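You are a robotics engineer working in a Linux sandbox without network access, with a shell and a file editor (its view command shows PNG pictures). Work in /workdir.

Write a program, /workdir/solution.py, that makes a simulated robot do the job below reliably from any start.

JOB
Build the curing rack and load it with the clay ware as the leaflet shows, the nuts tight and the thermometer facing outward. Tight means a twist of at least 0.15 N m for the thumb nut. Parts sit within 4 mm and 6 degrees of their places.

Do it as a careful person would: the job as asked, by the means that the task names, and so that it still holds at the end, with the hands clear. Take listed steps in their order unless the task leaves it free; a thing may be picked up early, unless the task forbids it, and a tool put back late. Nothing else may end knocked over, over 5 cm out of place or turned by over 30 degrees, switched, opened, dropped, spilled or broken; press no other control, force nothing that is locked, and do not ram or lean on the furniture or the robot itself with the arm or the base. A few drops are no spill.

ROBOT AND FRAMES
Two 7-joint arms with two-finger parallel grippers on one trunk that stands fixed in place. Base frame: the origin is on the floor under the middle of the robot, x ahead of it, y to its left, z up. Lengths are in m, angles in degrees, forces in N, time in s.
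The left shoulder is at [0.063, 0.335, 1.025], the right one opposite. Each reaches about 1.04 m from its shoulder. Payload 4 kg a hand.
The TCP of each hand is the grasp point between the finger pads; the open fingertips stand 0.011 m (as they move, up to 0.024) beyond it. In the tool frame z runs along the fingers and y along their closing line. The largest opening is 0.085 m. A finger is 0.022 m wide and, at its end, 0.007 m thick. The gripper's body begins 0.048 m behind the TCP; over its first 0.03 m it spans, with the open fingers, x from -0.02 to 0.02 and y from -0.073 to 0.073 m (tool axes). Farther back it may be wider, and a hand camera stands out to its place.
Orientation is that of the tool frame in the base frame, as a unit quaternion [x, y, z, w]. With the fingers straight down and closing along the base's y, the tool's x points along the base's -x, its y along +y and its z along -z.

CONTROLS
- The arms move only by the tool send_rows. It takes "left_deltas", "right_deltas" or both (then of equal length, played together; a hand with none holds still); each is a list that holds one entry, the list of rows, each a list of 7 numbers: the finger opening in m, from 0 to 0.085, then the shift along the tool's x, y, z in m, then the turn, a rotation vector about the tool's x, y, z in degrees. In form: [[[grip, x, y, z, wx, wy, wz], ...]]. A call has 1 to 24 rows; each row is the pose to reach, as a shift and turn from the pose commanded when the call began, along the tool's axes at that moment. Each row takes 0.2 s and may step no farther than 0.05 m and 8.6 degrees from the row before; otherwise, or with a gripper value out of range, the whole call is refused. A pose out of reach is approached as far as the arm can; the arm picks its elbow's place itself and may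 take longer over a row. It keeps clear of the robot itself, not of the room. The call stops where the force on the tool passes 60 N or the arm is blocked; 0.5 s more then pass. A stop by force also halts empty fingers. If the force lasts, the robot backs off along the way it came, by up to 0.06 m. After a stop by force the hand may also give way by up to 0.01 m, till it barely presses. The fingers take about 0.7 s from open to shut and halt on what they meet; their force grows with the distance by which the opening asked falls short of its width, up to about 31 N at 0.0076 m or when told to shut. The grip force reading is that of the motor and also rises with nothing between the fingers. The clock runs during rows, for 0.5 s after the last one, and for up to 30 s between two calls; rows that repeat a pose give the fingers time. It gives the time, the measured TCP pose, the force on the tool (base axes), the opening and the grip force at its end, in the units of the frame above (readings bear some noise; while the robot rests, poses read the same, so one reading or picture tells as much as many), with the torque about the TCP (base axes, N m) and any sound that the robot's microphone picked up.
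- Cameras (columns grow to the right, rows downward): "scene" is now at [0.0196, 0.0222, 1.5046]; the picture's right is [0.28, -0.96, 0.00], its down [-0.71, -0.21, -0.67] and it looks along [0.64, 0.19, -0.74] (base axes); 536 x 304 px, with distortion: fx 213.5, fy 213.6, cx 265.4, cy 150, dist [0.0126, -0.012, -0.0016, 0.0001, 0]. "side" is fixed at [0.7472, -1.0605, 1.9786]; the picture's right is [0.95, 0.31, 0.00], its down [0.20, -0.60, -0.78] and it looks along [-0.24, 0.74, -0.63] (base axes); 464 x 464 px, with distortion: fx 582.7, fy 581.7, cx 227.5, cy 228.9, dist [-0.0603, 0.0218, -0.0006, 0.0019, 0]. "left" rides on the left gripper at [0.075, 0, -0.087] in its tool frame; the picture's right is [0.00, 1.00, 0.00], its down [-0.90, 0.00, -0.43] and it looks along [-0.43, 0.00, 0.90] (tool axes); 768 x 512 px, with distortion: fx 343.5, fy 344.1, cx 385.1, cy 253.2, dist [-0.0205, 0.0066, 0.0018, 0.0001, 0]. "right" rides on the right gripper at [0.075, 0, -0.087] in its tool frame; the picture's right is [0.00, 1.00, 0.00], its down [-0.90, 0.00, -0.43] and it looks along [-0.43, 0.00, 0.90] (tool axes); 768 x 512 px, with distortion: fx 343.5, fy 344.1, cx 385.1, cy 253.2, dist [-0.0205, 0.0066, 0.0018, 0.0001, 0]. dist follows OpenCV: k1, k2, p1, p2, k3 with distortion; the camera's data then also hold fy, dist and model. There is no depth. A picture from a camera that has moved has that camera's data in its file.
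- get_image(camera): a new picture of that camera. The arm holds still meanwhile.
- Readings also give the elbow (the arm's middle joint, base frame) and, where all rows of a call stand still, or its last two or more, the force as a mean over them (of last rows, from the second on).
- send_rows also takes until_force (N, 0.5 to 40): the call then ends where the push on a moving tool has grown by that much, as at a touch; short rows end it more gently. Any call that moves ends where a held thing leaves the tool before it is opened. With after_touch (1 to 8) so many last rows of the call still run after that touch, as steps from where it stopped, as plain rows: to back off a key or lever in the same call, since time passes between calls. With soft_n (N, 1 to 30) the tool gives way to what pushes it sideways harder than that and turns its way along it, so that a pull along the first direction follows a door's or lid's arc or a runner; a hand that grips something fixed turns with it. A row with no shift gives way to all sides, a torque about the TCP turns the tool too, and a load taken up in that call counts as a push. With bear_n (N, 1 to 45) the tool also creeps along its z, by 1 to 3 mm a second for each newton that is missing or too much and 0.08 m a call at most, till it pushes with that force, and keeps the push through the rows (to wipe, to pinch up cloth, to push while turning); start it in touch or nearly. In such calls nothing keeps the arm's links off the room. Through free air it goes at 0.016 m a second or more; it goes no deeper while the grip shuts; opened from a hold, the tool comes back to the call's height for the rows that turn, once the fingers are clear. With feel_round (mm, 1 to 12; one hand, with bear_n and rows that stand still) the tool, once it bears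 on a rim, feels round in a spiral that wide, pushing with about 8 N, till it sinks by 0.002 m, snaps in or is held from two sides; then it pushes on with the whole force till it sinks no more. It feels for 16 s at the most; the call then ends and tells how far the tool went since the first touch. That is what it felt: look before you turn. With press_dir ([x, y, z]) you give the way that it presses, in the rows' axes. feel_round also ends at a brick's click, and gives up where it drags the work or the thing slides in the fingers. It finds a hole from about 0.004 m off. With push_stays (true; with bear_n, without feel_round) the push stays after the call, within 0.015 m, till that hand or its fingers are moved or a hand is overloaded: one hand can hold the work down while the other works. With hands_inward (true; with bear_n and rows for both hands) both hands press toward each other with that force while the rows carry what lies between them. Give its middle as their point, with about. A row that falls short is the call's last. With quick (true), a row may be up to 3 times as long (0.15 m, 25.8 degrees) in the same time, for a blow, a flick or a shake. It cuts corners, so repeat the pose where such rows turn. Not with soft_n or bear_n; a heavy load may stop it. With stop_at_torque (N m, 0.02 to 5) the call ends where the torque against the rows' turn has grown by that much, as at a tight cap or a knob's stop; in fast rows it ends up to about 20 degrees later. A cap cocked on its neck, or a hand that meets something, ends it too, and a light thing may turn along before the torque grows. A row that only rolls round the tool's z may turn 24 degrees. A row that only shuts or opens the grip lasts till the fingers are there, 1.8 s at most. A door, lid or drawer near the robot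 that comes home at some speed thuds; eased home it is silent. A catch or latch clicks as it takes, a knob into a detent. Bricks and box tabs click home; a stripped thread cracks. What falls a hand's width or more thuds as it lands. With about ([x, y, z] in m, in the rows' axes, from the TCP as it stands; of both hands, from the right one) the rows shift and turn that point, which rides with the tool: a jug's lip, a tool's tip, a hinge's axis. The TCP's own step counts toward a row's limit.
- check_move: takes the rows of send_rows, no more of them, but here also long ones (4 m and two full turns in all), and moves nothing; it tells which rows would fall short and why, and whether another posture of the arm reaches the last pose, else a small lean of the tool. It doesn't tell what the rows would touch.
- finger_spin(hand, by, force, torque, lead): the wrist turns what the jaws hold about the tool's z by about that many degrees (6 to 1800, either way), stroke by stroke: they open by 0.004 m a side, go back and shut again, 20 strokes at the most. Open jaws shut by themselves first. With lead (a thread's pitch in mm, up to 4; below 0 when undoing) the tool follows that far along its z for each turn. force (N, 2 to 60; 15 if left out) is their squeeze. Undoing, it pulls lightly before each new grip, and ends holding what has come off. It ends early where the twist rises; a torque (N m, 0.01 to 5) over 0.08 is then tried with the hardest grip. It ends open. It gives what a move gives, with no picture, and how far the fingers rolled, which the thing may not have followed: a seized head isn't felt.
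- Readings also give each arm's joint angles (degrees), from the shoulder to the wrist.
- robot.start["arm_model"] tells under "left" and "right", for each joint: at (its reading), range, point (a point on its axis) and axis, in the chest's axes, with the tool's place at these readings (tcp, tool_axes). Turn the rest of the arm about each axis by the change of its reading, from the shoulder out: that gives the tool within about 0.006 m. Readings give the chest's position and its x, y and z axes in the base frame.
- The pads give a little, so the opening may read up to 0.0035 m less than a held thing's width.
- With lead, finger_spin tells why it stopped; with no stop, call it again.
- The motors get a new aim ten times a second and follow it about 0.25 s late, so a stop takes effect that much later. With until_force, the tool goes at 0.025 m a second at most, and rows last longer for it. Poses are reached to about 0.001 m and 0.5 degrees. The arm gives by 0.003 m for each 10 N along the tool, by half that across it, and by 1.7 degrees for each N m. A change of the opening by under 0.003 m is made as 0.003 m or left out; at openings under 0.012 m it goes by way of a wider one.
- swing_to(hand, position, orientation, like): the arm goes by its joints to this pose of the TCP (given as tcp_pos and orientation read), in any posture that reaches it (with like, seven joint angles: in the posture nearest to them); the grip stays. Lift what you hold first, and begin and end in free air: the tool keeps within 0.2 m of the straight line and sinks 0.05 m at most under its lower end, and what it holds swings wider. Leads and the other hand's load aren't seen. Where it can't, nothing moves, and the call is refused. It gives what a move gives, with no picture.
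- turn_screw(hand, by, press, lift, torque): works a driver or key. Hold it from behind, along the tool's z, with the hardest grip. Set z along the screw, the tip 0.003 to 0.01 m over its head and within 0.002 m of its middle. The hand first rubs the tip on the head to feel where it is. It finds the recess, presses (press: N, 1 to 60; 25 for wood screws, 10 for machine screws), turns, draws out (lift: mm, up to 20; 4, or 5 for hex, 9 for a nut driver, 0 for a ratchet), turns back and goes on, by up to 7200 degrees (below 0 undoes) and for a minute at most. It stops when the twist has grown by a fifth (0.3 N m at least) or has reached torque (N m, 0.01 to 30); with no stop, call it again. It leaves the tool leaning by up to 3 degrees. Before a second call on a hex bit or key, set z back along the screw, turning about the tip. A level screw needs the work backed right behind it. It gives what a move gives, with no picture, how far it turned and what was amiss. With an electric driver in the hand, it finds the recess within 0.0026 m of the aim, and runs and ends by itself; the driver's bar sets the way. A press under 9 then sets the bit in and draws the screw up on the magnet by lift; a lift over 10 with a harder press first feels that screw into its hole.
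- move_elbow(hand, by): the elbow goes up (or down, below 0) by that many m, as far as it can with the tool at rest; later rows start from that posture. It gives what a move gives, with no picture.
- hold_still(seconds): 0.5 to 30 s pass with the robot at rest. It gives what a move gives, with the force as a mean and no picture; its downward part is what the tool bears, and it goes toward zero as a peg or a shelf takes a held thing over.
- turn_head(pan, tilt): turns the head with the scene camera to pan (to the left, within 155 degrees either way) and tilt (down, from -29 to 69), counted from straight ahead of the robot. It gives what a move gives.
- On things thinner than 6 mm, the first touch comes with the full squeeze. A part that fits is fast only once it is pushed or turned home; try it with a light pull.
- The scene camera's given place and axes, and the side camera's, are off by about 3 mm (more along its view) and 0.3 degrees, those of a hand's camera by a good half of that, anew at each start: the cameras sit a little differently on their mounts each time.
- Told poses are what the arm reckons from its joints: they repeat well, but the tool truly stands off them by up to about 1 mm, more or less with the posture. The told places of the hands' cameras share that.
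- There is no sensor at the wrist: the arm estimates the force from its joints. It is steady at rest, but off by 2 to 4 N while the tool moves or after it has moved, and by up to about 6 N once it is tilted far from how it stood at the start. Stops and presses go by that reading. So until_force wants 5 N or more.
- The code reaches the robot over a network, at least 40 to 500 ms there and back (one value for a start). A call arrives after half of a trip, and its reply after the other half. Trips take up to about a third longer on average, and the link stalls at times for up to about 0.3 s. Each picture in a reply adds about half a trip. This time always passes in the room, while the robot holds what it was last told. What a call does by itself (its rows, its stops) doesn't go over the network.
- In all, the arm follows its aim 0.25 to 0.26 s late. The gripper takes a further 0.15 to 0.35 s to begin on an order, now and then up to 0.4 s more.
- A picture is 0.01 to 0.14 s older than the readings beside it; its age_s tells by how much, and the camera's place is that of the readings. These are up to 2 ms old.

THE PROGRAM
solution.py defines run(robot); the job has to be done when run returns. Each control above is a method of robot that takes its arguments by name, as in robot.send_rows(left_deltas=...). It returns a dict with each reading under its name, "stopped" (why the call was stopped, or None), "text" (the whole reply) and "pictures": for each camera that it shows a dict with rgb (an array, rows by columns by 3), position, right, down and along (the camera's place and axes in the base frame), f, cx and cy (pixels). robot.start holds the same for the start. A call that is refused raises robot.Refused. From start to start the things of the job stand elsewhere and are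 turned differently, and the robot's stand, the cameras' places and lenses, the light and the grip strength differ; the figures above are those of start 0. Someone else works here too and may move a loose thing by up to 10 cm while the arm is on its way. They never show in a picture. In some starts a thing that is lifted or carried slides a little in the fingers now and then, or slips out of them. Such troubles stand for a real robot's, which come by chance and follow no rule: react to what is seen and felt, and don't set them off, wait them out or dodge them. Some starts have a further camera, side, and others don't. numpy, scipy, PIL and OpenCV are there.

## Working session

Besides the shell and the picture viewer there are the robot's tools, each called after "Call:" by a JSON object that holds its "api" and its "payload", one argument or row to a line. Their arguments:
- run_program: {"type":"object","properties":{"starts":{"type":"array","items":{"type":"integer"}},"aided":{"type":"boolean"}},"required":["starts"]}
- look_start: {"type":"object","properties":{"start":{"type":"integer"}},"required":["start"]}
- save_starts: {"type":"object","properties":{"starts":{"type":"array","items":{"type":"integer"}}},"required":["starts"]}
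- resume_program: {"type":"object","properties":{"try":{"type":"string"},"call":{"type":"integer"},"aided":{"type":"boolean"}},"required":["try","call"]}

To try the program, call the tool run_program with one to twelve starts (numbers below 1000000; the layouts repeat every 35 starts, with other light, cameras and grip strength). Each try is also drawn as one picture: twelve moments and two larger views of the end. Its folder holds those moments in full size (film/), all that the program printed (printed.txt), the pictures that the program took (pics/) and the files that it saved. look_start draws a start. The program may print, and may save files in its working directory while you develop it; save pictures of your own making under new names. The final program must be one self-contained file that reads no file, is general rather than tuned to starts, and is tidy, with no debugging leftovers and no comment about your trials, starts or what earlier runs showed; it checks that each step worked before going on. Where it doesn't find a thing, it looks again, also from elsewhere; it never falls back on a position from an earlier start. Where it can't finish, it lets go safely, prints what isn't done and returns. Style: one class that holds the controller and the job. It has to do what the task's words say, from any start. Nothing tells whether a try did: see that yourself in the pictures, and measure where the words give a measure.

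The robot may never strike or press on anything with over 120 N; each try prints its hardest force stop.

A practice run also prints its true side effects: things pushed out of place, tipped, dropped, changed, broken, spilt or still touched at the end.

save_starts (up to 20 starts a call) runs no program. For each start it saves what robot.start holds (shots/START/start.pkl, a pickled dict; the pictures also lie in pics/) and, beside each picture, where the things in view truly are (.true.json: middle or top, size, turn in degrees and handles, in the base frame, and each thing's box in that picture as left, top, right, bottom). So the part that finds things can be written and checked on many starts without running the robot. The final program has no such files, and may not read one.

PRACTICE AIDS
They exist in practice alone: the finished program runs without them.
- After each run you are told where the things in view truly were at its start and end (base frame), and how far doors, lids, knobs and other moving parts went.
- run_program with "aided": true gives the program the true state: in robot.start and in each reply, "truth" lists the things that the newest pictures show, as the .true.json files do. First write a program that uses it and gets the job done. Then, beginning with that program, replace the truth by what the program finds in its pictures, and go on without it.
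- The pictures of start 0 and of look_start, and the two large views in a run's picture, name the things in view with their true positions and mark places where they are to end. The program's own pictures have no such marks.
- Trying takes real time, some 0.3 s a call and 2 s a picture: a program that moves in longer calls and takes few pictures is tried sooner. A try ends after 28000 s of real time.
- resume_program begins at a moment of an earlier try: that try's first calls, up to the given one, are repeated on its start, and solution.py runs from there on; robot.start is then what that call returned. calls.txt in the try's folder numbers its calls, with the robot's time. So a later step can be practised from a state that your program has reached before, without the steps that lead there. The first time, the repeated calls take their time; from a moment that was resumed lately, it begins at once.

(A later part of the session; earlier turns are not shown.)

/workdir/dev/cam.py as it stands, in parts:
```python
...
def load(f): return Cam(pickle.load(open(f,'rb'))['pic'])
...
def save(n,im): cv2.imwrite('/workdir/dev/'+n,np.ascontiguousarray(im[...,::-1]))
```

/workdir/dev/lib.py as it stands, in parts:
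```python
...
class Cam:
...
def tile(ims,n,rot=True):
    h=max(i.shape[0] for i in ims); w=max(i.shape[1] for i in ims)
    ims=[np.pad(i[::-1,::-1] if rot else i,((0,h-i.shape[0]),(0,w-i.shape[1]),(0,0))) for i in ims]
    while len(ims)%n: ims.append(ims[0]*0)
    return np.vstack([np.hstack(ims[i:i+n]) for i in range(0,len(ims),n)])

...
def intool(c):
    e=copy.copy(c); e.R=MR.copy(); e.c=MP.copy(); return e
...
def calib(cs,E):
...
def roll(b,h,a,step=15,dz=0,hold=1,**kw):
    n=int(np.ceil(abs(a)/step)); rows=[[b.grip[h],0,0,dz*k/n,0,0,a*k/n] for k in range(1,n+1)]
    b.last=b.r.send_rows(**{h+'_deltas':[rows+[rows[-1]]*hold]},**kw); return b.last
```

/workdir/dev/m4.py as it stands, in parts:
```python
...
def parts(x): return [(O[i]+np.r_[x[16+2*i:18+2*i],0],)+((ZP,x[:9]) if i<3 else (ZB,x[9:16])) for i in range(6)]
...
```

View /workdir/dev/b.png

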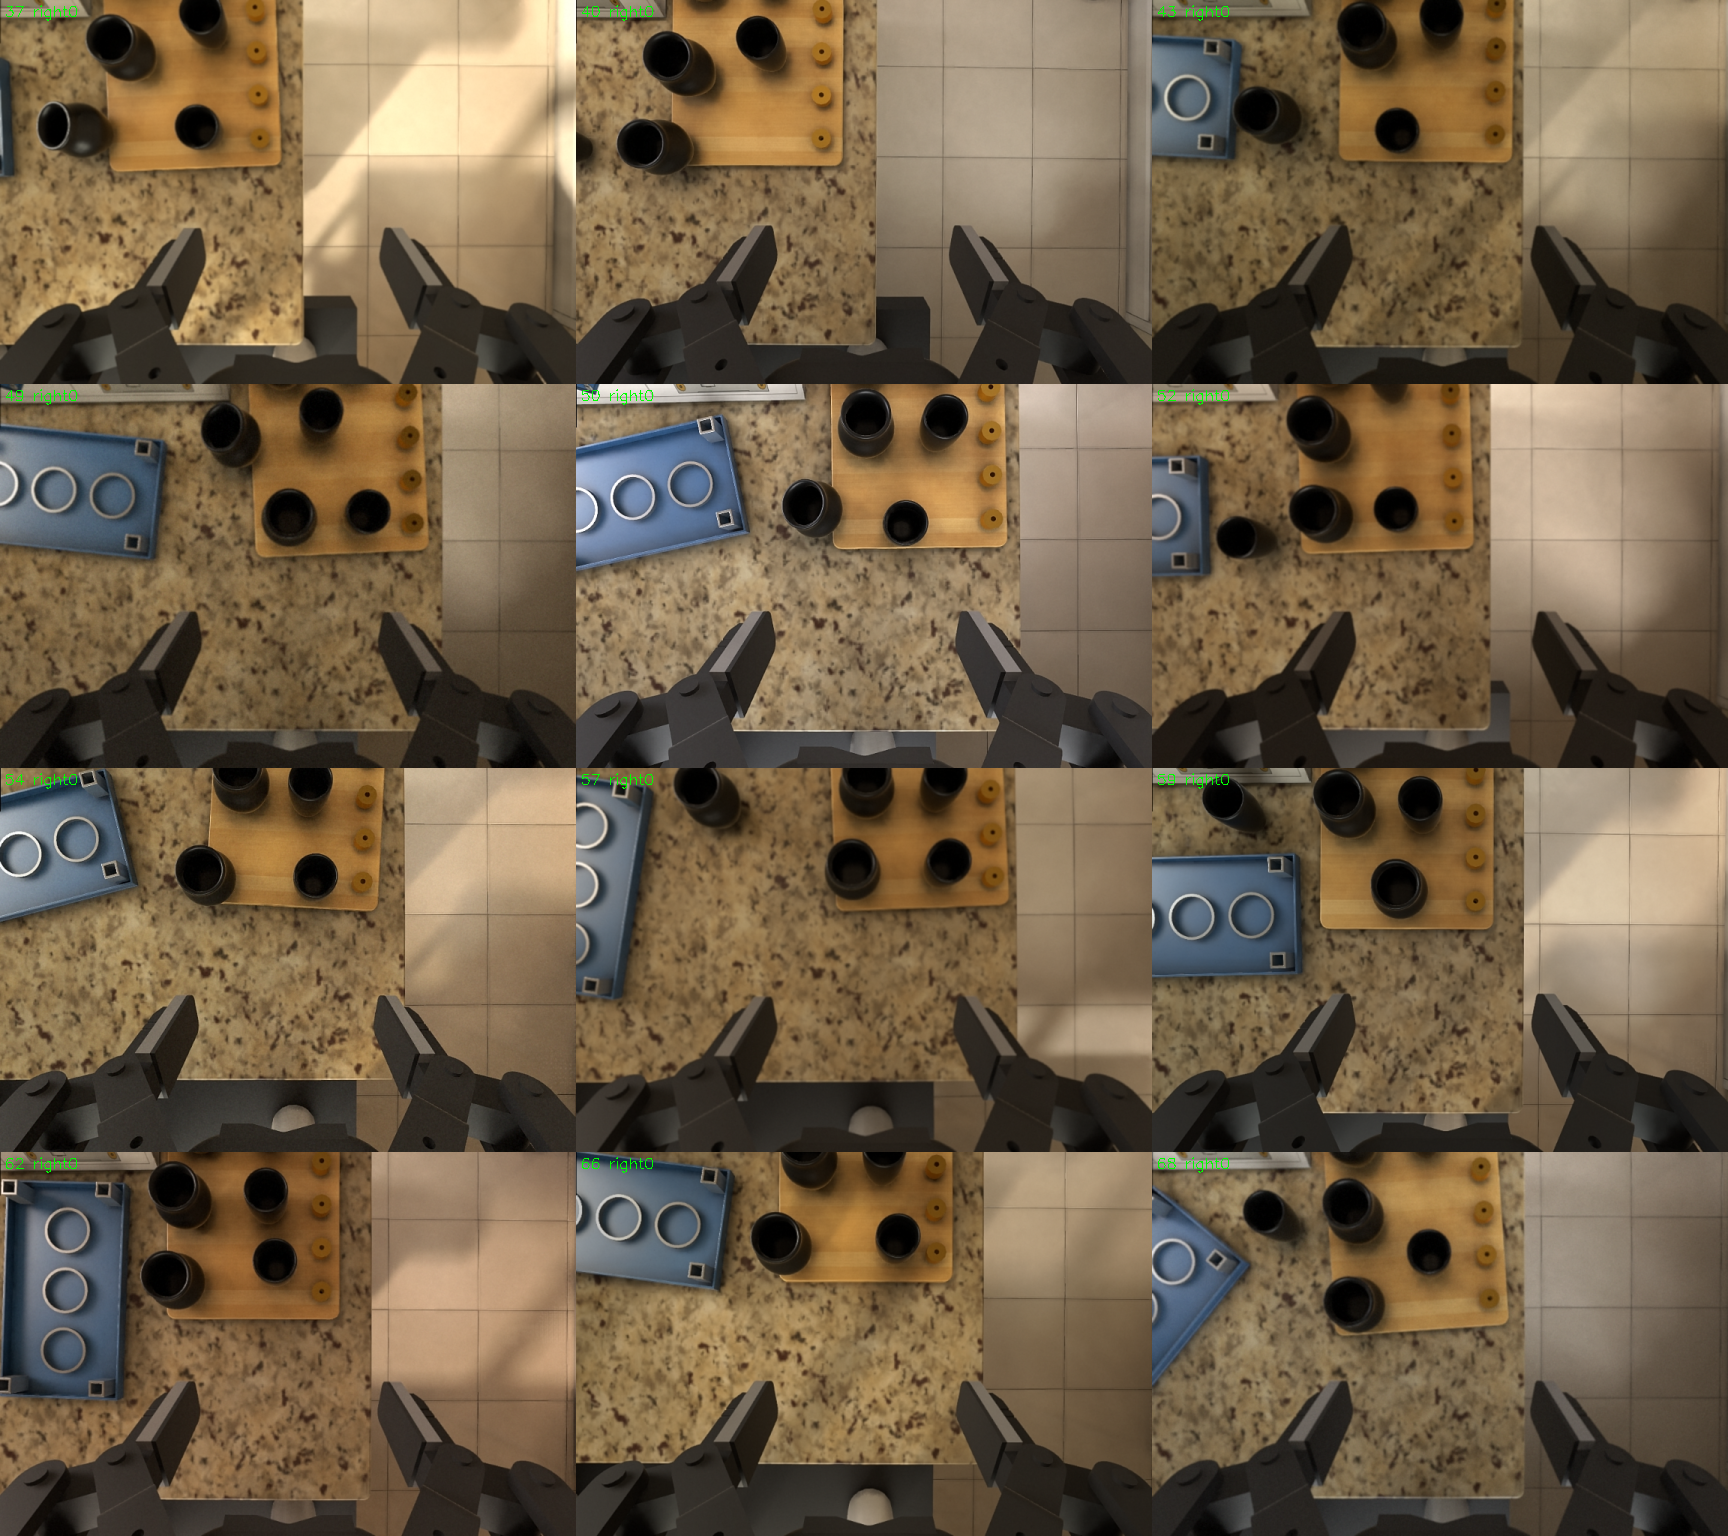

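View /workdir/dev/c.png

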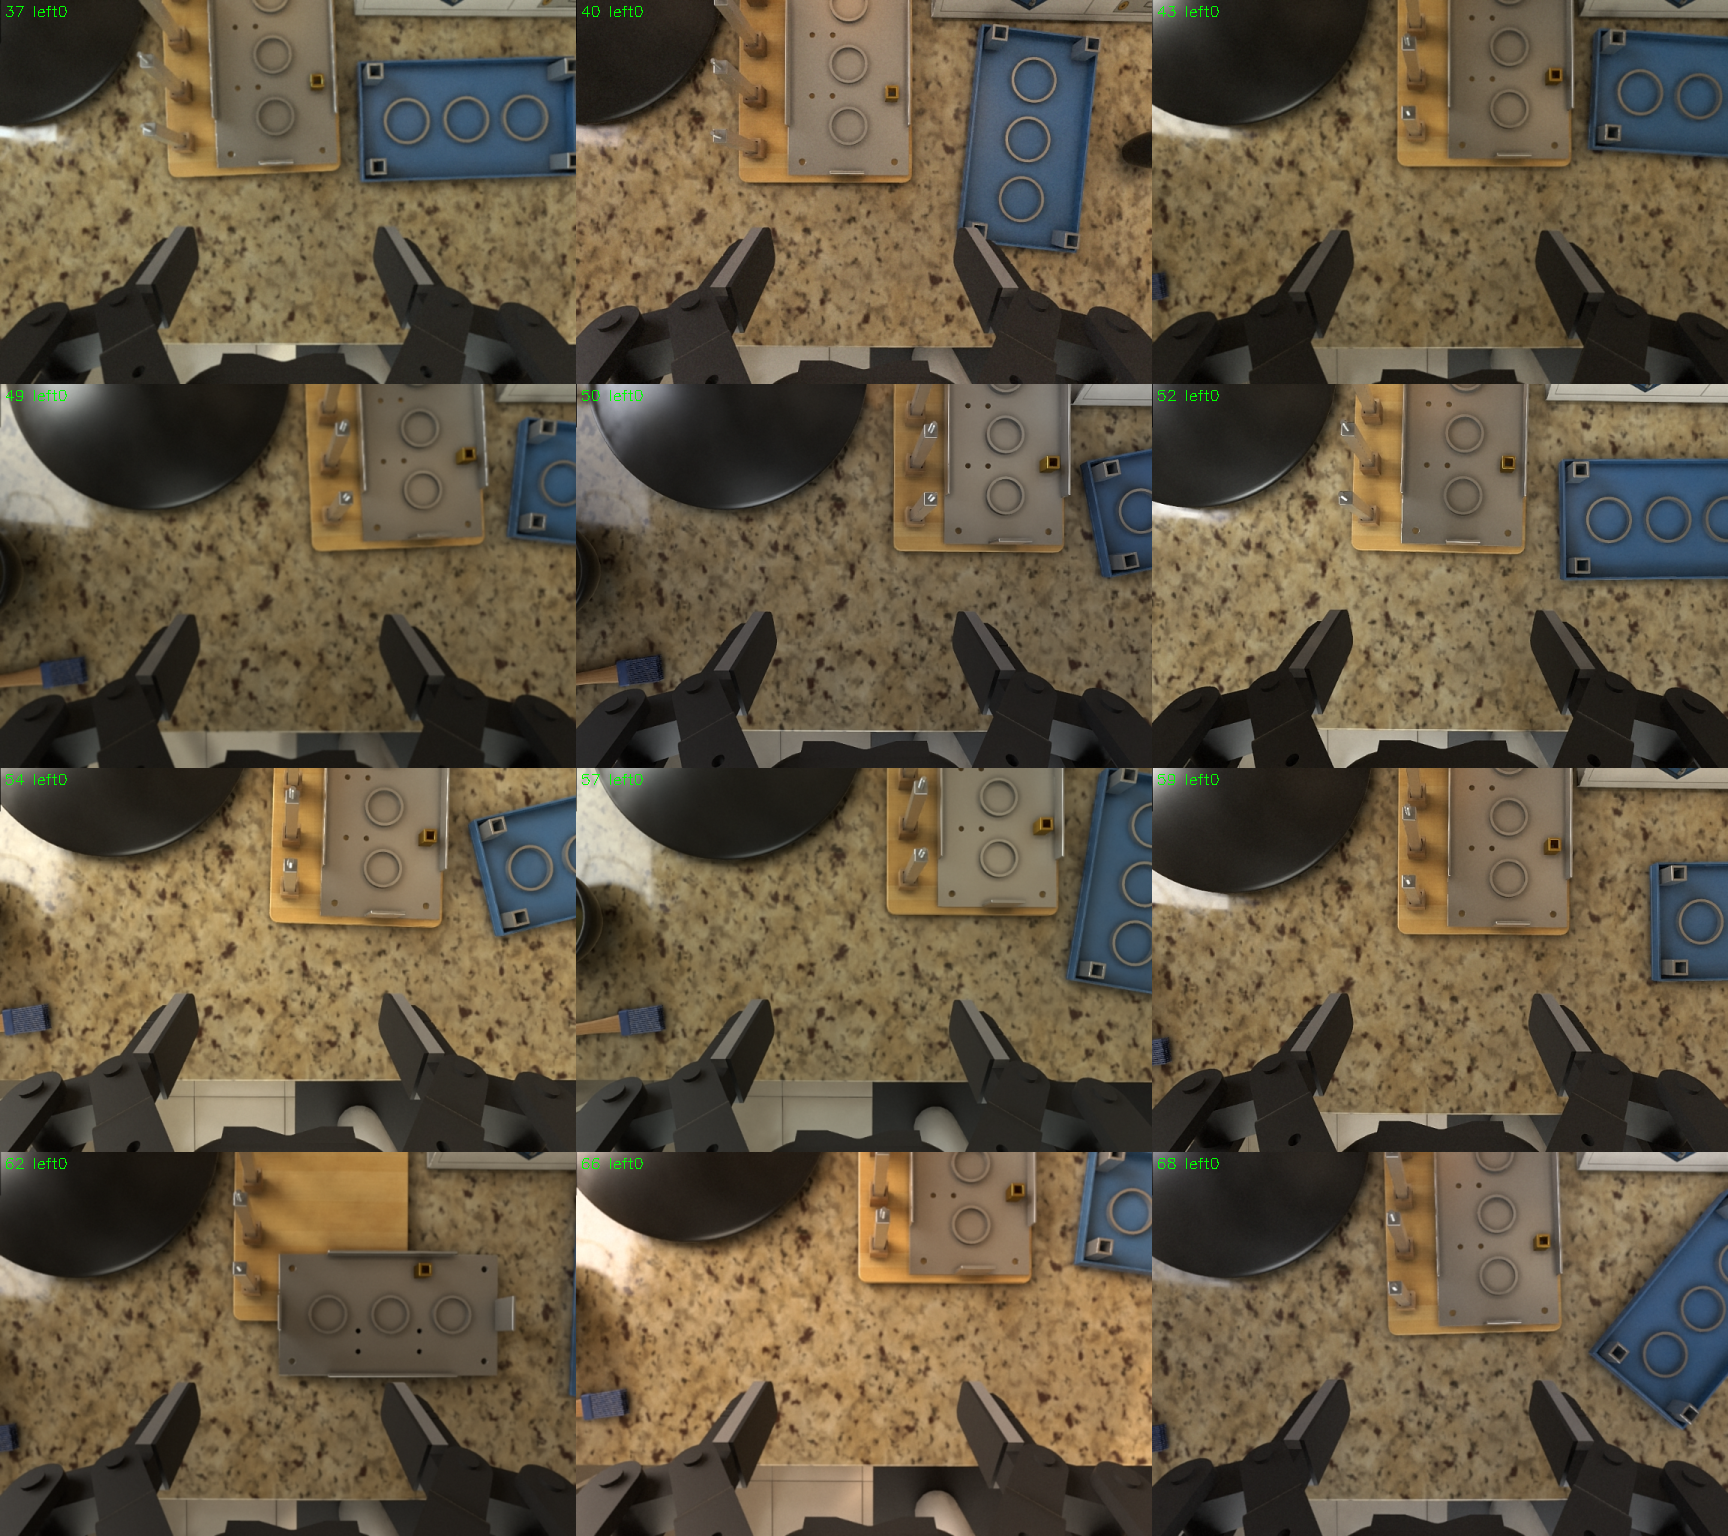

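```bash
mkdir -p /workdir/src; cd /workdir/src; cat > p1.py <<'E'
"""Builds the curing rack, loads the clay ware and fits the thermometer.

Every part is described once, by convex solids and drawn edges. That description
serves to find the part in the hand cameras' pictures, to measure it there, and to
keep the hands clear of it. Poses are 4 x 4 matrices, lengths metres, angles degrees.
A part's own frame has its origin in the middle of its foot and z upward.
"""
import itertools
from functools import lru_cache
from types import SimpleNamespace as Record

import cv2
import numpy as np
from scipy.optimize import least_squares
from scipy.spatial import ConvexHull
from scipy.spatial.transform import Rotation

# ---------------------------------------------------------------------- poses


def shift(x=0.0, y=0.0, z=0.0):
    pose = np.eye(4)
    pose[:3, 3] = x, y, z
    return pose


def turn(x=0.0, y=0.0, z=0.0):
    """The turn by a rotation vector."""
    pose = np.eye(4)
    pose[:3, :3] = cv2.Rodrigues(np.radians([x, y, z], dtype=float))[0]
    return pose


def inverse(pose):
    return np.linalg.inv(pose)


def carry(pose, points):
    """Points of a frame in its parent frame; pose may be a stack of poses."""
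    return np.asarray(points) @ np.swapaxes(pose[..., :3, :3], -1, -2) + pose[..., None, :3, 3]


def rotation_vector(pose):
    return Rotation.from_matrix(pose[:3, :3]).as_rotvec(degrees=True)


def norm(vectors):
    return np.linalg.norm(vectors, axis=-1)


def angle_between(a, b):
    return np.degrees(np.arccos(np.clip(a @ b / (norm(a) * norm(b)), -1, 1)))


def heading(pose):
    return np.degrees(np.arctan2(pose[1, 0], pose[0, 0]))


UP = np.array([0.0, 0.0, 1.0])
DOWN = turn(y=180)

# --------------------------------------------------------------------- shapes


def solid(points, skin=None, edges=(), tint=None):
    """A convex solid. skin holds dense surface points where it is curved."""
    points = np.asarray(points, float)
    planes = np.unique(ConvexHull(points).equations.round(6), axis=0)
    middle = (points.min(0) + points.max(0)) / 2
    return Record(points=points, planes=planes, skin=skin, edges=list(edges), tint=tint,
                  middle=middle, radius=norm(points - middle).max())


def line(a, b):
    """Sample points along a straight edge, each with the edge's direction."""
    a, b = np.asarray(a, float), np.asarray(b, float)
    count = int(np.clip(round(2 + norm(b - a) / 0.012), 2, 12)) if norm(b - a) > 0.006 else 0
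    along = ((np.arange(count) + 1) / (count + 1))[:, None]
    return np.hstack([a + along * (b - a), np.tile((b - a) / norm(b - a), (count, 1))])


def circle(radius, pose, count=24):
    a = (np.arange(count) + 0.5) * 2 * np.pi / count
    rim, along = np.c_[np.cos(a), np.sin(a), 0 * a], np.c_[-np.sin(a), np.cos(a), 0 * a]
    return np.hstack([carry(pose, radius * rim), along @ pose[:3, :3].T])


def rectangle(length, width, pose):
    corners = carry(pose, np.array([[1, 1, 0], [-1, 1, 0], [-1, -1, 0], [1, -1, 0]]) * [length / 2, width / 2, 0])
    return np.vstack([line(corners[i - 1], corners[i]) for i in range(4)])


def box(length, width, height, pose, tint=None):
    """A box that stands on the origin of pose."""
    corners = carry(pose, list(itertools.product((-length / 2, length / 2), (-width / 2, width / 2), (0, height))))
    edges = [rectangle(length, width, pose @ shift(z=height))]
    if height > 0.006:
        edges += [rectangle(length, width, pose)] + [line(corners[i], corners[i + 1]) for i in range(0, 8, 2)]
    return solid(corners, edges=edges, tint=tint)


def lathe(heights, radii, pose=np.eye(4), tint=None):
    """A body of revolution about the z axis of pose."""
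    def rings(count):
        return np.vstack([circle(r, pose @ shift(z=z), count)[:, :3] for z, r in zip(heights, radii)])
    return solid(rings(12), skin=rings(60), tint=tint)


def ring(inner, outer, height, pose):
    wall = lathe((0, height), (outer, outer), pose)
    return solid(wall.points, edges=[circle(r, pose @ shift(z=height)) for r in (inner, outer)])


def socket(inner, outer, height, pose, tint=None):
    tube = box(outer, outer, height, pose, tint)
    tube.edges.append(rectangle(inner, inner, pose @ shift(z=height)))
    return tube


def kind(name, solids, marks=(), symmetry=1, lying=(), **handling):
    """A kind of part. symmetry counts its like positions about z; lying lists its fallen poses."""
    points = np.vstack([s.points for s in solids])
    middle = (points.min(0) + points.max(0)) / 2
    rests = [shift(z=-carry(pose, points)[:, 2].min()) @ pose for pose in lying]
    return Record(name=name, solids=solids, edges=np.vstack([e for s in solids for e in s.edges] + list(marks)),
                  points=points, middle=middle, radius=norm(points - middle).max(), symmetry=symmetry,
                  spins=np.array([turn(z=360 * i / symmetry) for i in range(symmetry)]), lying=rests, **handling)


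# ---------------------------------------------------------------------- parts

COUNTER, BOARD = 0.915, 0.925
FLOOR, PLATE, SHOULDER, STUD = 0.004, 0.0033, 0.095, 0.013
CORNERS = [(x, y) for x in (-0.132, 0.132) for y in (-0.063, 0.063)]
RINGS = (-0.08, 0.0, 0.08)
BRASS_SOCKET = shift(-0.0417, -0.0577, PLATE)
ROUND = 24
DIAL = shift(z=0.045) @ turn(x=90)

PAN = kind(
    "pan",
    [box(0.3, 0.165, FLOOR, np.eye(4), "blue")]
    + [socket(0.0147, 0.0208, 0.024, shift(x, y, FLOOR)) for x, y in CORNERS]
    + [ring(0.0262, 0.03, 0.005, shift(x, 0, FLOOR)) for x in RINGS]
    + [solid(box(0.3, 0.002, 0.0136, shift(y=y)).points) for y in (-0.0815, 0.0815)]
    + [solid(box(0.002, 0.165, 0.0136, shift(x=x)).points) for x in (-0.149, 0.149)],
    [rectangle(0.3, 0.165, shift(z=0.0136))], symmetry=2)
POT = kind(
    "pot",
    [lathe((0, .006, .015, .025, .033, .042, .055, .0595), (.0236, .027, .0315, .0355, .0348, .0313, .029, .028),
           tint="dark")],
    [circle(0.0235, shift(z=0.059))], symmetry=ROUND, lying=[turn(y=95), turn(y=180)])
BEAKER = kind(
    "beaker",
    [lathe((0, .006, .015, .025, .035, .045, .0515), (.018, .0202, .0237, .0254, .0263, .0265, .0256), tint="dark")],
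    [circle(0.023, shift(z=0.051))], symmetry=ROUND, lying=[turn(y=85), turn(y=180)])
POST = kind(
    "post",
    [box(0.014, 0.014, SHOULDER, np.eye(4)),
     lathe((0, .01, .012, STUD), (.003, .003, .0022, .0005), shift(z=SHOULDER))],
    symmetry=4, lying=[turn(y=90)])
DECK = kind(
    "deck",
    [box(0.301, 0.165, PLATE, np.eye(4)), socket(0.0107, 0.017, 0.013, BRASS_SOCKET, "brass")]
    + [ring(0.0222, 0.026, 0.0052, shift(x, 0, PLATE)) for x in RINGS]
    + [box(0.17, 0.002, 0.0132, shift(0, y, PLATE)) for y in (-0.0815, 0.0815)]
    + [box(0.003, 0.048, 0.0287, shift(x, 0, PLATE)) for x in (-0.149, 0.149)],
    [circle(0.0044, shift(x, y, PLATE), 12) for x, y in CORNERS]
    + [circle(0.0036, shift(x, y, PLATE), 10) for x in (-0.042, 0.042) for y in (0.022, 0.05)])
NUT = kind(
    "nut",
    [lathe((0.004, 0.0148), (0.0128, 0.0128), tint="brass"), solid(lathe((0, 0.004), (0.007, 0.007)).points)],
    [circle(0.0128, shift(z=0.0148)), circle(0.003, shift(z=0.0148), 12)],
    symmetry=ROUND, lying=[turn(y=90), turn(y=180)])
THERMOMETER = kind(
    "thermometer",
    [lathe((-0.007, 0.007), (0.022, 0.022), DIAL), box(0.01, 0.01, 0.024, np.eye(4))],
    [circle(r, DIAL @ shift(z=z)) for r, z in ((0.022, 0.007), (0.022, -0.007), (0.0194, 0.0075))],
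    lying=[turn(x=90), turn(x=-90)])
SHEET = shift(z=0.002) @ turn(y=-60) @ shift(x=0.15)
LEAFLET = kind(
    "leaflet",
    [solid(list(itertools.product((0, 0.2), (-0.21, 0.21), (0,))) + [(0.15, y, 0.26) for y in (-0.21, 0.21)])],
    [rectangle(0.3, 0.42, SHEET)])


def thing(kind_of, pose):
    return Record(kind=kind_of, pose=pose)


def middle_of(part):
    return carry(part.pose, part.kind.middle)[0]


# ----------------------------------------------------------------------- hand

CAMERA = shift(0.075, 0, -0.0872) @ turn(y=-25.512) @ turn(z=90)


def fingertip(opening):
    """How far the fingertips stand beyond the TCP."""
    return np.sqrt(0.0575 ** 2 - (opening / 2 - 0.0055) ** 2) - 0.033


@lru_cache(maxsize=None)
def hand_kind(millimetres):
    """The hand at an opening, in the tool frame, with probe points on its surface."""
    y, z = millimetres / 2000, fingertip(millimetres / 1000)
    sections = [(0.011, [(y, z), (y + .0068, z), (y + .0135, z - .018), (y + .0135, z - .0375), (y, z - .0375)]),
                (0.0135, [(y + .002, z - .04), (y + .0135, z - .025), (y + .032, z - .049), (y + .026, z - .058)]),
                (0.0195, [(y + .002, z - .042), (y + .011, z - .039), (y + .03, z - .052), (.066, -.09), (.006, -.078)])]
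    solids = [solid([(x, side * b, c) for x in (-half, half) for b, c in section])
              for half, section in sections for side in (-1, 1)]
    solids.append(solid(box(0.04, 0.06, 0.03, shift(z=-0.083)).points))
    outside = [lathe((-.2, -.15, -.11, -.085), (.047, .047, .04, .036)).points,
               box(0.03, 0.05, 0.06, shift(-0.055, 0, -0.16)).points, box(0.06, 0.05, 0.09, shift(0.078, 0, -0.17)).points]
    corners = [s.points for s in solids]
    probes = np.vstack(corners + [(p + np.roll(p, len(p) // 2, 0))[:len(p) // 2] / 2 for p in corners] + outside)
    return Record(solids=solids, probes=probes, middle=np.array([0, 0, -0.04]), radius=0.1)


E
cat > p2.py <<'E'
# ------------------------------------------------------------------- pictures


def make_view(picture, opening, mount=np.eye(4)):
    """A hand camera's picture, undistorted, with its projection and the tool's pose."""
    told = shift(*picture["position"])
    told[:3, :3] = Rotation.from_matrix(np.array([picture["right"], picture["down"], picture["along"]]).T).as_matrix()
    lens = np.array([[picture["f"], 0, picture["cx"]], [0, picture.get("fy", picture["f"]), picture["cy"]], [0, 0, 1]])
    rgb = np.ascontiguousarray(picture["rgb"][..., :3], np.float32)
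    maps = cv2.initUndistortRectifyMap(lens, np.array(picture.get("dist", [0] * 5), float), None, lens,
                                       rgb.shape[1::-1], cv2.CV_32FC1)
    rgb = cv2.GaussianBlur(cv2.remap(rgb, *maps, cv2.INTER_CUBIC, borderMode=cv2.BORDER_REPLICATE), (0, 0), 0.7)
    tool = told @ inverse(CAMERA)
    view = Record(rgb=np.maximum(rgb, 0), lens=lens, camera=told @ mount, tool=tool, maps={},
                  hand=thing(hand_kind(round(opening * 1000)), tool))
    view.projection = lens @ inverse(view.camera)[:3]
    view.eye = view.camera[:3, 3]
    view.dx, view.dy = (cv2.Sobel(view.rgb, -1, i, 1 - i, scale=0.125) for i in (1, 0))
    view.clear = np.zeros(rgb.shape[:2], np.uint8)
    view.clear[4:-4, 4:-4] = 1
    for piece in view.hand.kind.solids:
        outline = cv2.convexHull(project(view, carry(tool, piece.points)).round().astype(np.int32))
        cv2.fillConvexPoly(view.clear, outline, 0)
        cv2.polylines(view.clear, [outline], True, 0, 9)
    return view


def project(view, points):
    image = points @ view.projection[:, :3].T + view.projection[:, 3]
    return image[..., :2] / np.maximum(image[..., 2:], 0.005)


def sample(image, pixels):
    """Values of an image at a two-dimensional array of pixels; zero outside it."""
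    return cv2.remap(image, np.clip(pixels, -9, 9999).astype(np.float32), None, cv2.INTER_LINEAR)


def hidden(view, points, part, margin):
    """Which points the part, grown by the margin, hides from the camera."""
    back = inverse(part.pose)
    local, eye = carry(back, points), carry(back, view.eye)[0]
    sight = eye - local
    found = np.zeros(len(points), bool)
    for piece in part.kind.solids:
        along = np.clip(((piece.middle - local) * sight).sum(1) / (sight * sight).sum(1), 0, 1)
        near = np.flatnonzero(norm(local + along[:, None] * sight - piece.middle) < piece.radius + abs(margin))
        if len(near):
            normals, offsets = piece.planes[:, :3].T, piece.planes[:, 3] - margin
            start, rate = local[near] @ normals + offsets, sight[near] @ normals + 1e-12
            cross = -start / rate
            enter = np.where(rate < 0, cross, 0).max(1).clip(0)
            found[near] |= enter < np.where(rate > 0, cross, 1).min(1)
    return found


def silhouette(view, points, count):
    """Evenly spaced points of the outline of a convex cloud, each with the outline's direction."""
    pixels = project(view, points).astype(np.float32)
    order = cv2.convexHull(pixels, returnPoints=False)[:, 0]
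    order = np.r_[order, order[0]]
    length = np.r_[0, np.cumsum(norm(np.diff(pixels[order], axis=0)))]
    count = int(np.clip(length[-1] / 4, 8, count))
    steps = (np.arange(count) + 0.5) * length[-1] / count
    here, before, after = (np.stack([np.interp(steps + offset, length, points[order, i], period=length[-1] + 1e-6)
                                     for i in range(3)], 1) for offset in (0, -1.5, 1.5))
    return np.hstack([here, (after - before) / (norm(after - before)[:, None] + 1e-12)])


def visible_edges(view, parts, others=None):
    """Points on the parts' edges that the camera sees, and the edges' normals in the picture.

    With others given, what these, the hand and the picture's border hide is left out as well."""
    edges = []
    for part in parts:
        edges.append(np.hstack([carry(part.pose, part.kind.edges[:, :3]), part.kind.edges[:, 3:] @ part.pose[:3, :3].T]))
        edges += [silhouette(view, carry(part.pose, piece.skin), 64) for piece in part.kind.solids if piece.skin is not None]
    edges = np.vstack(edges)
    points = edges[:, :3]
    pixels = project(view, points)
    along = project(view, points + 1e-4 * edges[:, 3:]) - pixels
    seen = norm(along) > 0.02 * 1e-4 * view.lens[0, 0] / norm(points - view.eye)
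    blockers = [(part, -0.0005) for part in parts]
    if others is not None:
        seen &= ((pixels > 5) & (pixels < np.array(view.rgb.shape[1::-1]) - 6)).all(1)
        blockers += [(view.hand, 0.001)] + [(part, 0.0012) for part in others]
    for part, margin in blockers:
        if seen.any():
            seen[seen] = ~hidden(view, points[seen], part, margin)
    along = along[seen] / norm(along[seen])[:, None]
    return points[seen], np.c_[along[:, 1], -along[:, 0]]


def nearest_edges(view, points, normals, reach):
    """For each point, how many pixels along its normal the best picture edge lies, and its strength."""
    steps = np.arange(-reach - 0.5, reach + 0.6, 0.5)
    pixels = project(view, points)[:, None] + steps[:, None] * normals[:, None]
    dx, dy = sample(view.dx, pixels), sample(view.dy, pixels)
    nx, ny = normals[:, 0, None, None], normals[:, 1, None, None]
    across, aside = norm(dx * nx + dy * ny), norm(dy * nx - dx * ny)
    inner = across[:, 1:-1]
    peak = (inner >= across[:, 2:]) & (inner > across[:, :-2]) & (aside[:, 1:-1] < 0.6 * inner)
    merit = peak * np.sqrt(inner) * np.exp(-(steps[1:-1] / reach) ** 2)
    rows, best = np.arange(len(points)), merit.argmax(1) + 1
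    a, b, c = (across[rows, best + i] for i in (-1, 0, 1))
    return steps[best] + 0.25 * (a - c) / np.minimum(a - 2 * b + c, -1e-6), b * peak.any(1)


def fit(view, parts, others, freedom, reaches=(5, 3, 2, 2), axes=np.eye(4)):
    """Moves the parts as one body onto the picture's edges.

    freedom is the likely size of the shift along and the turn about each of the axes.
    Returns the motion, the share of edge points that then match, and their number."""
    pivot = shift(*(middle_of(parts[0]) - axes[:3, 3])) @ axes
    scale = np.r_[freedom[:3], np.radians(freedom[3:])]
    total, motion = np.zeros(6), np.eye(4)
    for reach in (*reaches, None):
        points, normals = visible_edges(view, [thing(p.kind, motion @ p.pose) for p in parts], others)
        if len(points) < 8:
            return motion, 0.0, len(points)
        offsets, strength = nearest_edges(view, points, normals, reach or 2)
        if reach is None:
            return motion, np.mean(np.minimum(strength / 4, 1) * (abs(offsets) < 1.2)), len(points)
        pixels, arms = project(view, points), points - carry(motion, pivot[:3, 3])
        ways = [pivot[:3, i] for i in range(3)] + [np.cross(pivot[:3, i], arms) for i in range(3)]
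        slopes = np.stack([((project(view, points + 1e-5 * way) - pixels) * normals).sum(1) for way in ways], 1) * scale / 1e-5
        step = np.zeros(6)
        for spread in (reach, reach / 2, reach / 4, reach / 4):
            weights = np.minimum(strength / 8, 1) / (1 + ((offsets - slopes @ step) / spread) ** 2)
            step = np.linalg.solve(slopes.T @ (slopes * weights[:, None]) + np.eye(6), slopes.T @ (weights * offsets) - total)
        total += step
        motion = pivot @ shift(*(total * scale)[:3]) @ turn(*np.degrees(total * scale)[3:]) @ inverse(pivot)


def direction_map(view, blur):
    """Edge directions as doubled angles, so that texture averages out; and where the view is clear."""
    if blur not in view.maps:
        xx, yy, xy = ((a * b) @ np.ones(3, np.float32) for a, b in
                      ((view.dx, view.dx), (view.dy, view.dy), (view.dx, view.dy)))
        weight = view.clear / (xx + yy + 30)
        layers = cv2.merge([(xx - yy) * weight, 2 * xy * weight, view.clear.astype(np.float32)])
        view.maps[blur] = cv2.GaussianBlur(layers, (0, 0), blur)
    return view.maps[blur]


def tint_map(view, tint):
    """How well each pixel has the tint, from 0 to 1, judged against the picture's usual colour."""
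    if tint not in view.maps:
        logs = np.log(view.rgb + 6)
        red, green, blue = cv2.split(logs - np.median(logs[::4, ::4][view.clear[::4, ::4] > 0], axis=0).astype(np.float32))
        value = {"dark": (-0.5 - green) / 0.5, "blue": (blue - red - 0.45) / 0.3, "brass": (green - blue - 0.3) / 0.3}[tint]
        view.maps[tint] = np.clip(value, 0, 1) * view.clear
    return view.maps[tint]


def tint_probes(view, part):
    """The part's tint, with points that lie inside its outline and points just outside."""
    for piece in part.kind.solids:
        if piece.tint:
            middle = carry(part.pose, piece.middle)
            spokes = silhouette(view, carry(part.pose, piece.points), 12)[:, :3] - middle
            return piece.tint, middle + 0.75 * spokes, middle + 1.3 * spokes
    return None


def scan(view, part, offsets, blur):
    """How well the picture shows the part at each of the offsets from its pose."""
    points, normals = visible_edges(view, [part])
    chosen = np.linspace(0, len(points) - 1, min(len(points), 70)).astype(int)
    points, (nx, ny) = points[chosen], normals[chosen].T
    moves = (offsets @ view.projection[:, :3].T).astype(np.float32)

    def values(image, places):
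        image_points = (places @ view.projection[:, :3].T + view.projection[:, 3]).astype(np.float32)[:, None] + moves
        return sample(image, image_points[..., :2] / np.maximum(image_points[..., 2:], 0.005))

    found = values(direction_map(view, blur), points)
    score = (nx * nx - ny * ny) @ found[..., 0] + 2 * nx * ny @ found[..., 1]
    score /= np.maximum(found[..., 2].sum(0), 0.6 * len(points))
    probes = tint_probes(view, part)
    if probes:
        tint, inside, outside = probes
        score += 0.4 * (values(tint_map(view, tint), inside).mean(0) - values(tint_map(view, tint), outside).mean(0))
    return score


E
cat > ../dev/vis.py <<'E'
import sys,glob,pickle,time
exec(open('/workdir/src/p1.py').read()+open('/workdir/src/p2.py').read())
np.set_printoptions(precision=4,suppress=True,linewidth=170)
import lib
from cam import save
from ef import tile
def mount_of(pics):
    x=lib.calib([lib.intool(lib.Cam(p)) for p in pics],lib.EE)[0]; return mount_from(x)
def mount_from(x):
    x=np.array(x); M=shift(*x[:3]); M[:3,:3]=Rotation.from_rotvec(x[3:6]).as_matrix().T; return M
M3={'left':mount_from([-0.00052, 0.00061, 0.00243, -0.00075, 6e-05, -0.00229]),'right':mount_from([0.00189, 0.00046, 0.00026, 0.00061, -0.00088, -0.00024])}
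def ld(f): return pickle.load(open('/workdir/runs/'+f+'.pkl','rb'))
def paint(v,P=None,box=None,z=1,im=None,col=(0,255,0)):
    if im is None: im=cv2.resize((255*(v.rgb/255)**.8).clip(0,255).astype(np.uint8),None,fx=z,fy=z,interpolation=cv2.INTER_CUBIC)
    if P is not None:
        for p in (project(v,P)+.5)*z-.5: cv2.circle(im,tuple(np.round(p).astype(int).tolist()),1 if z>1 else 0,col,-1)
    return im
E
cd ../dev; cat > t3.py <<'E'
from vis import *
print(CAMERA[:3,:3].T.round(3), lib.MR.round(3))
ims=[]
for f,h in [('011_start3/rack','left'),('013_start3/dheld','left'),('013_start3/nheld','right'),('011_start3/pover0','left')]:
    D=ld(f); v=make_view(D['pic'],D['last'][h+'_width'],M3[h]); im=paint(v)
    for s in v.hand.kind.solids: cv2.polylines(im,[cv2.convexHull(project(v,carry(v.tool,s.points)).round().astype(np.int32))],True,(0,255,0),1)
    ims.append(im)
save('a.png',tile(ims,2,False))
E
python3 t3.py
```

```text
[[ 0.     1.     0.   ]
 [-0.902  0.    -0.431]
 [-0.431  0.     0.902]] [[ 0.     1.     0.   ]
 [-0.902  0.    -0.431]
 [-0.431  0.     0.902]]
```

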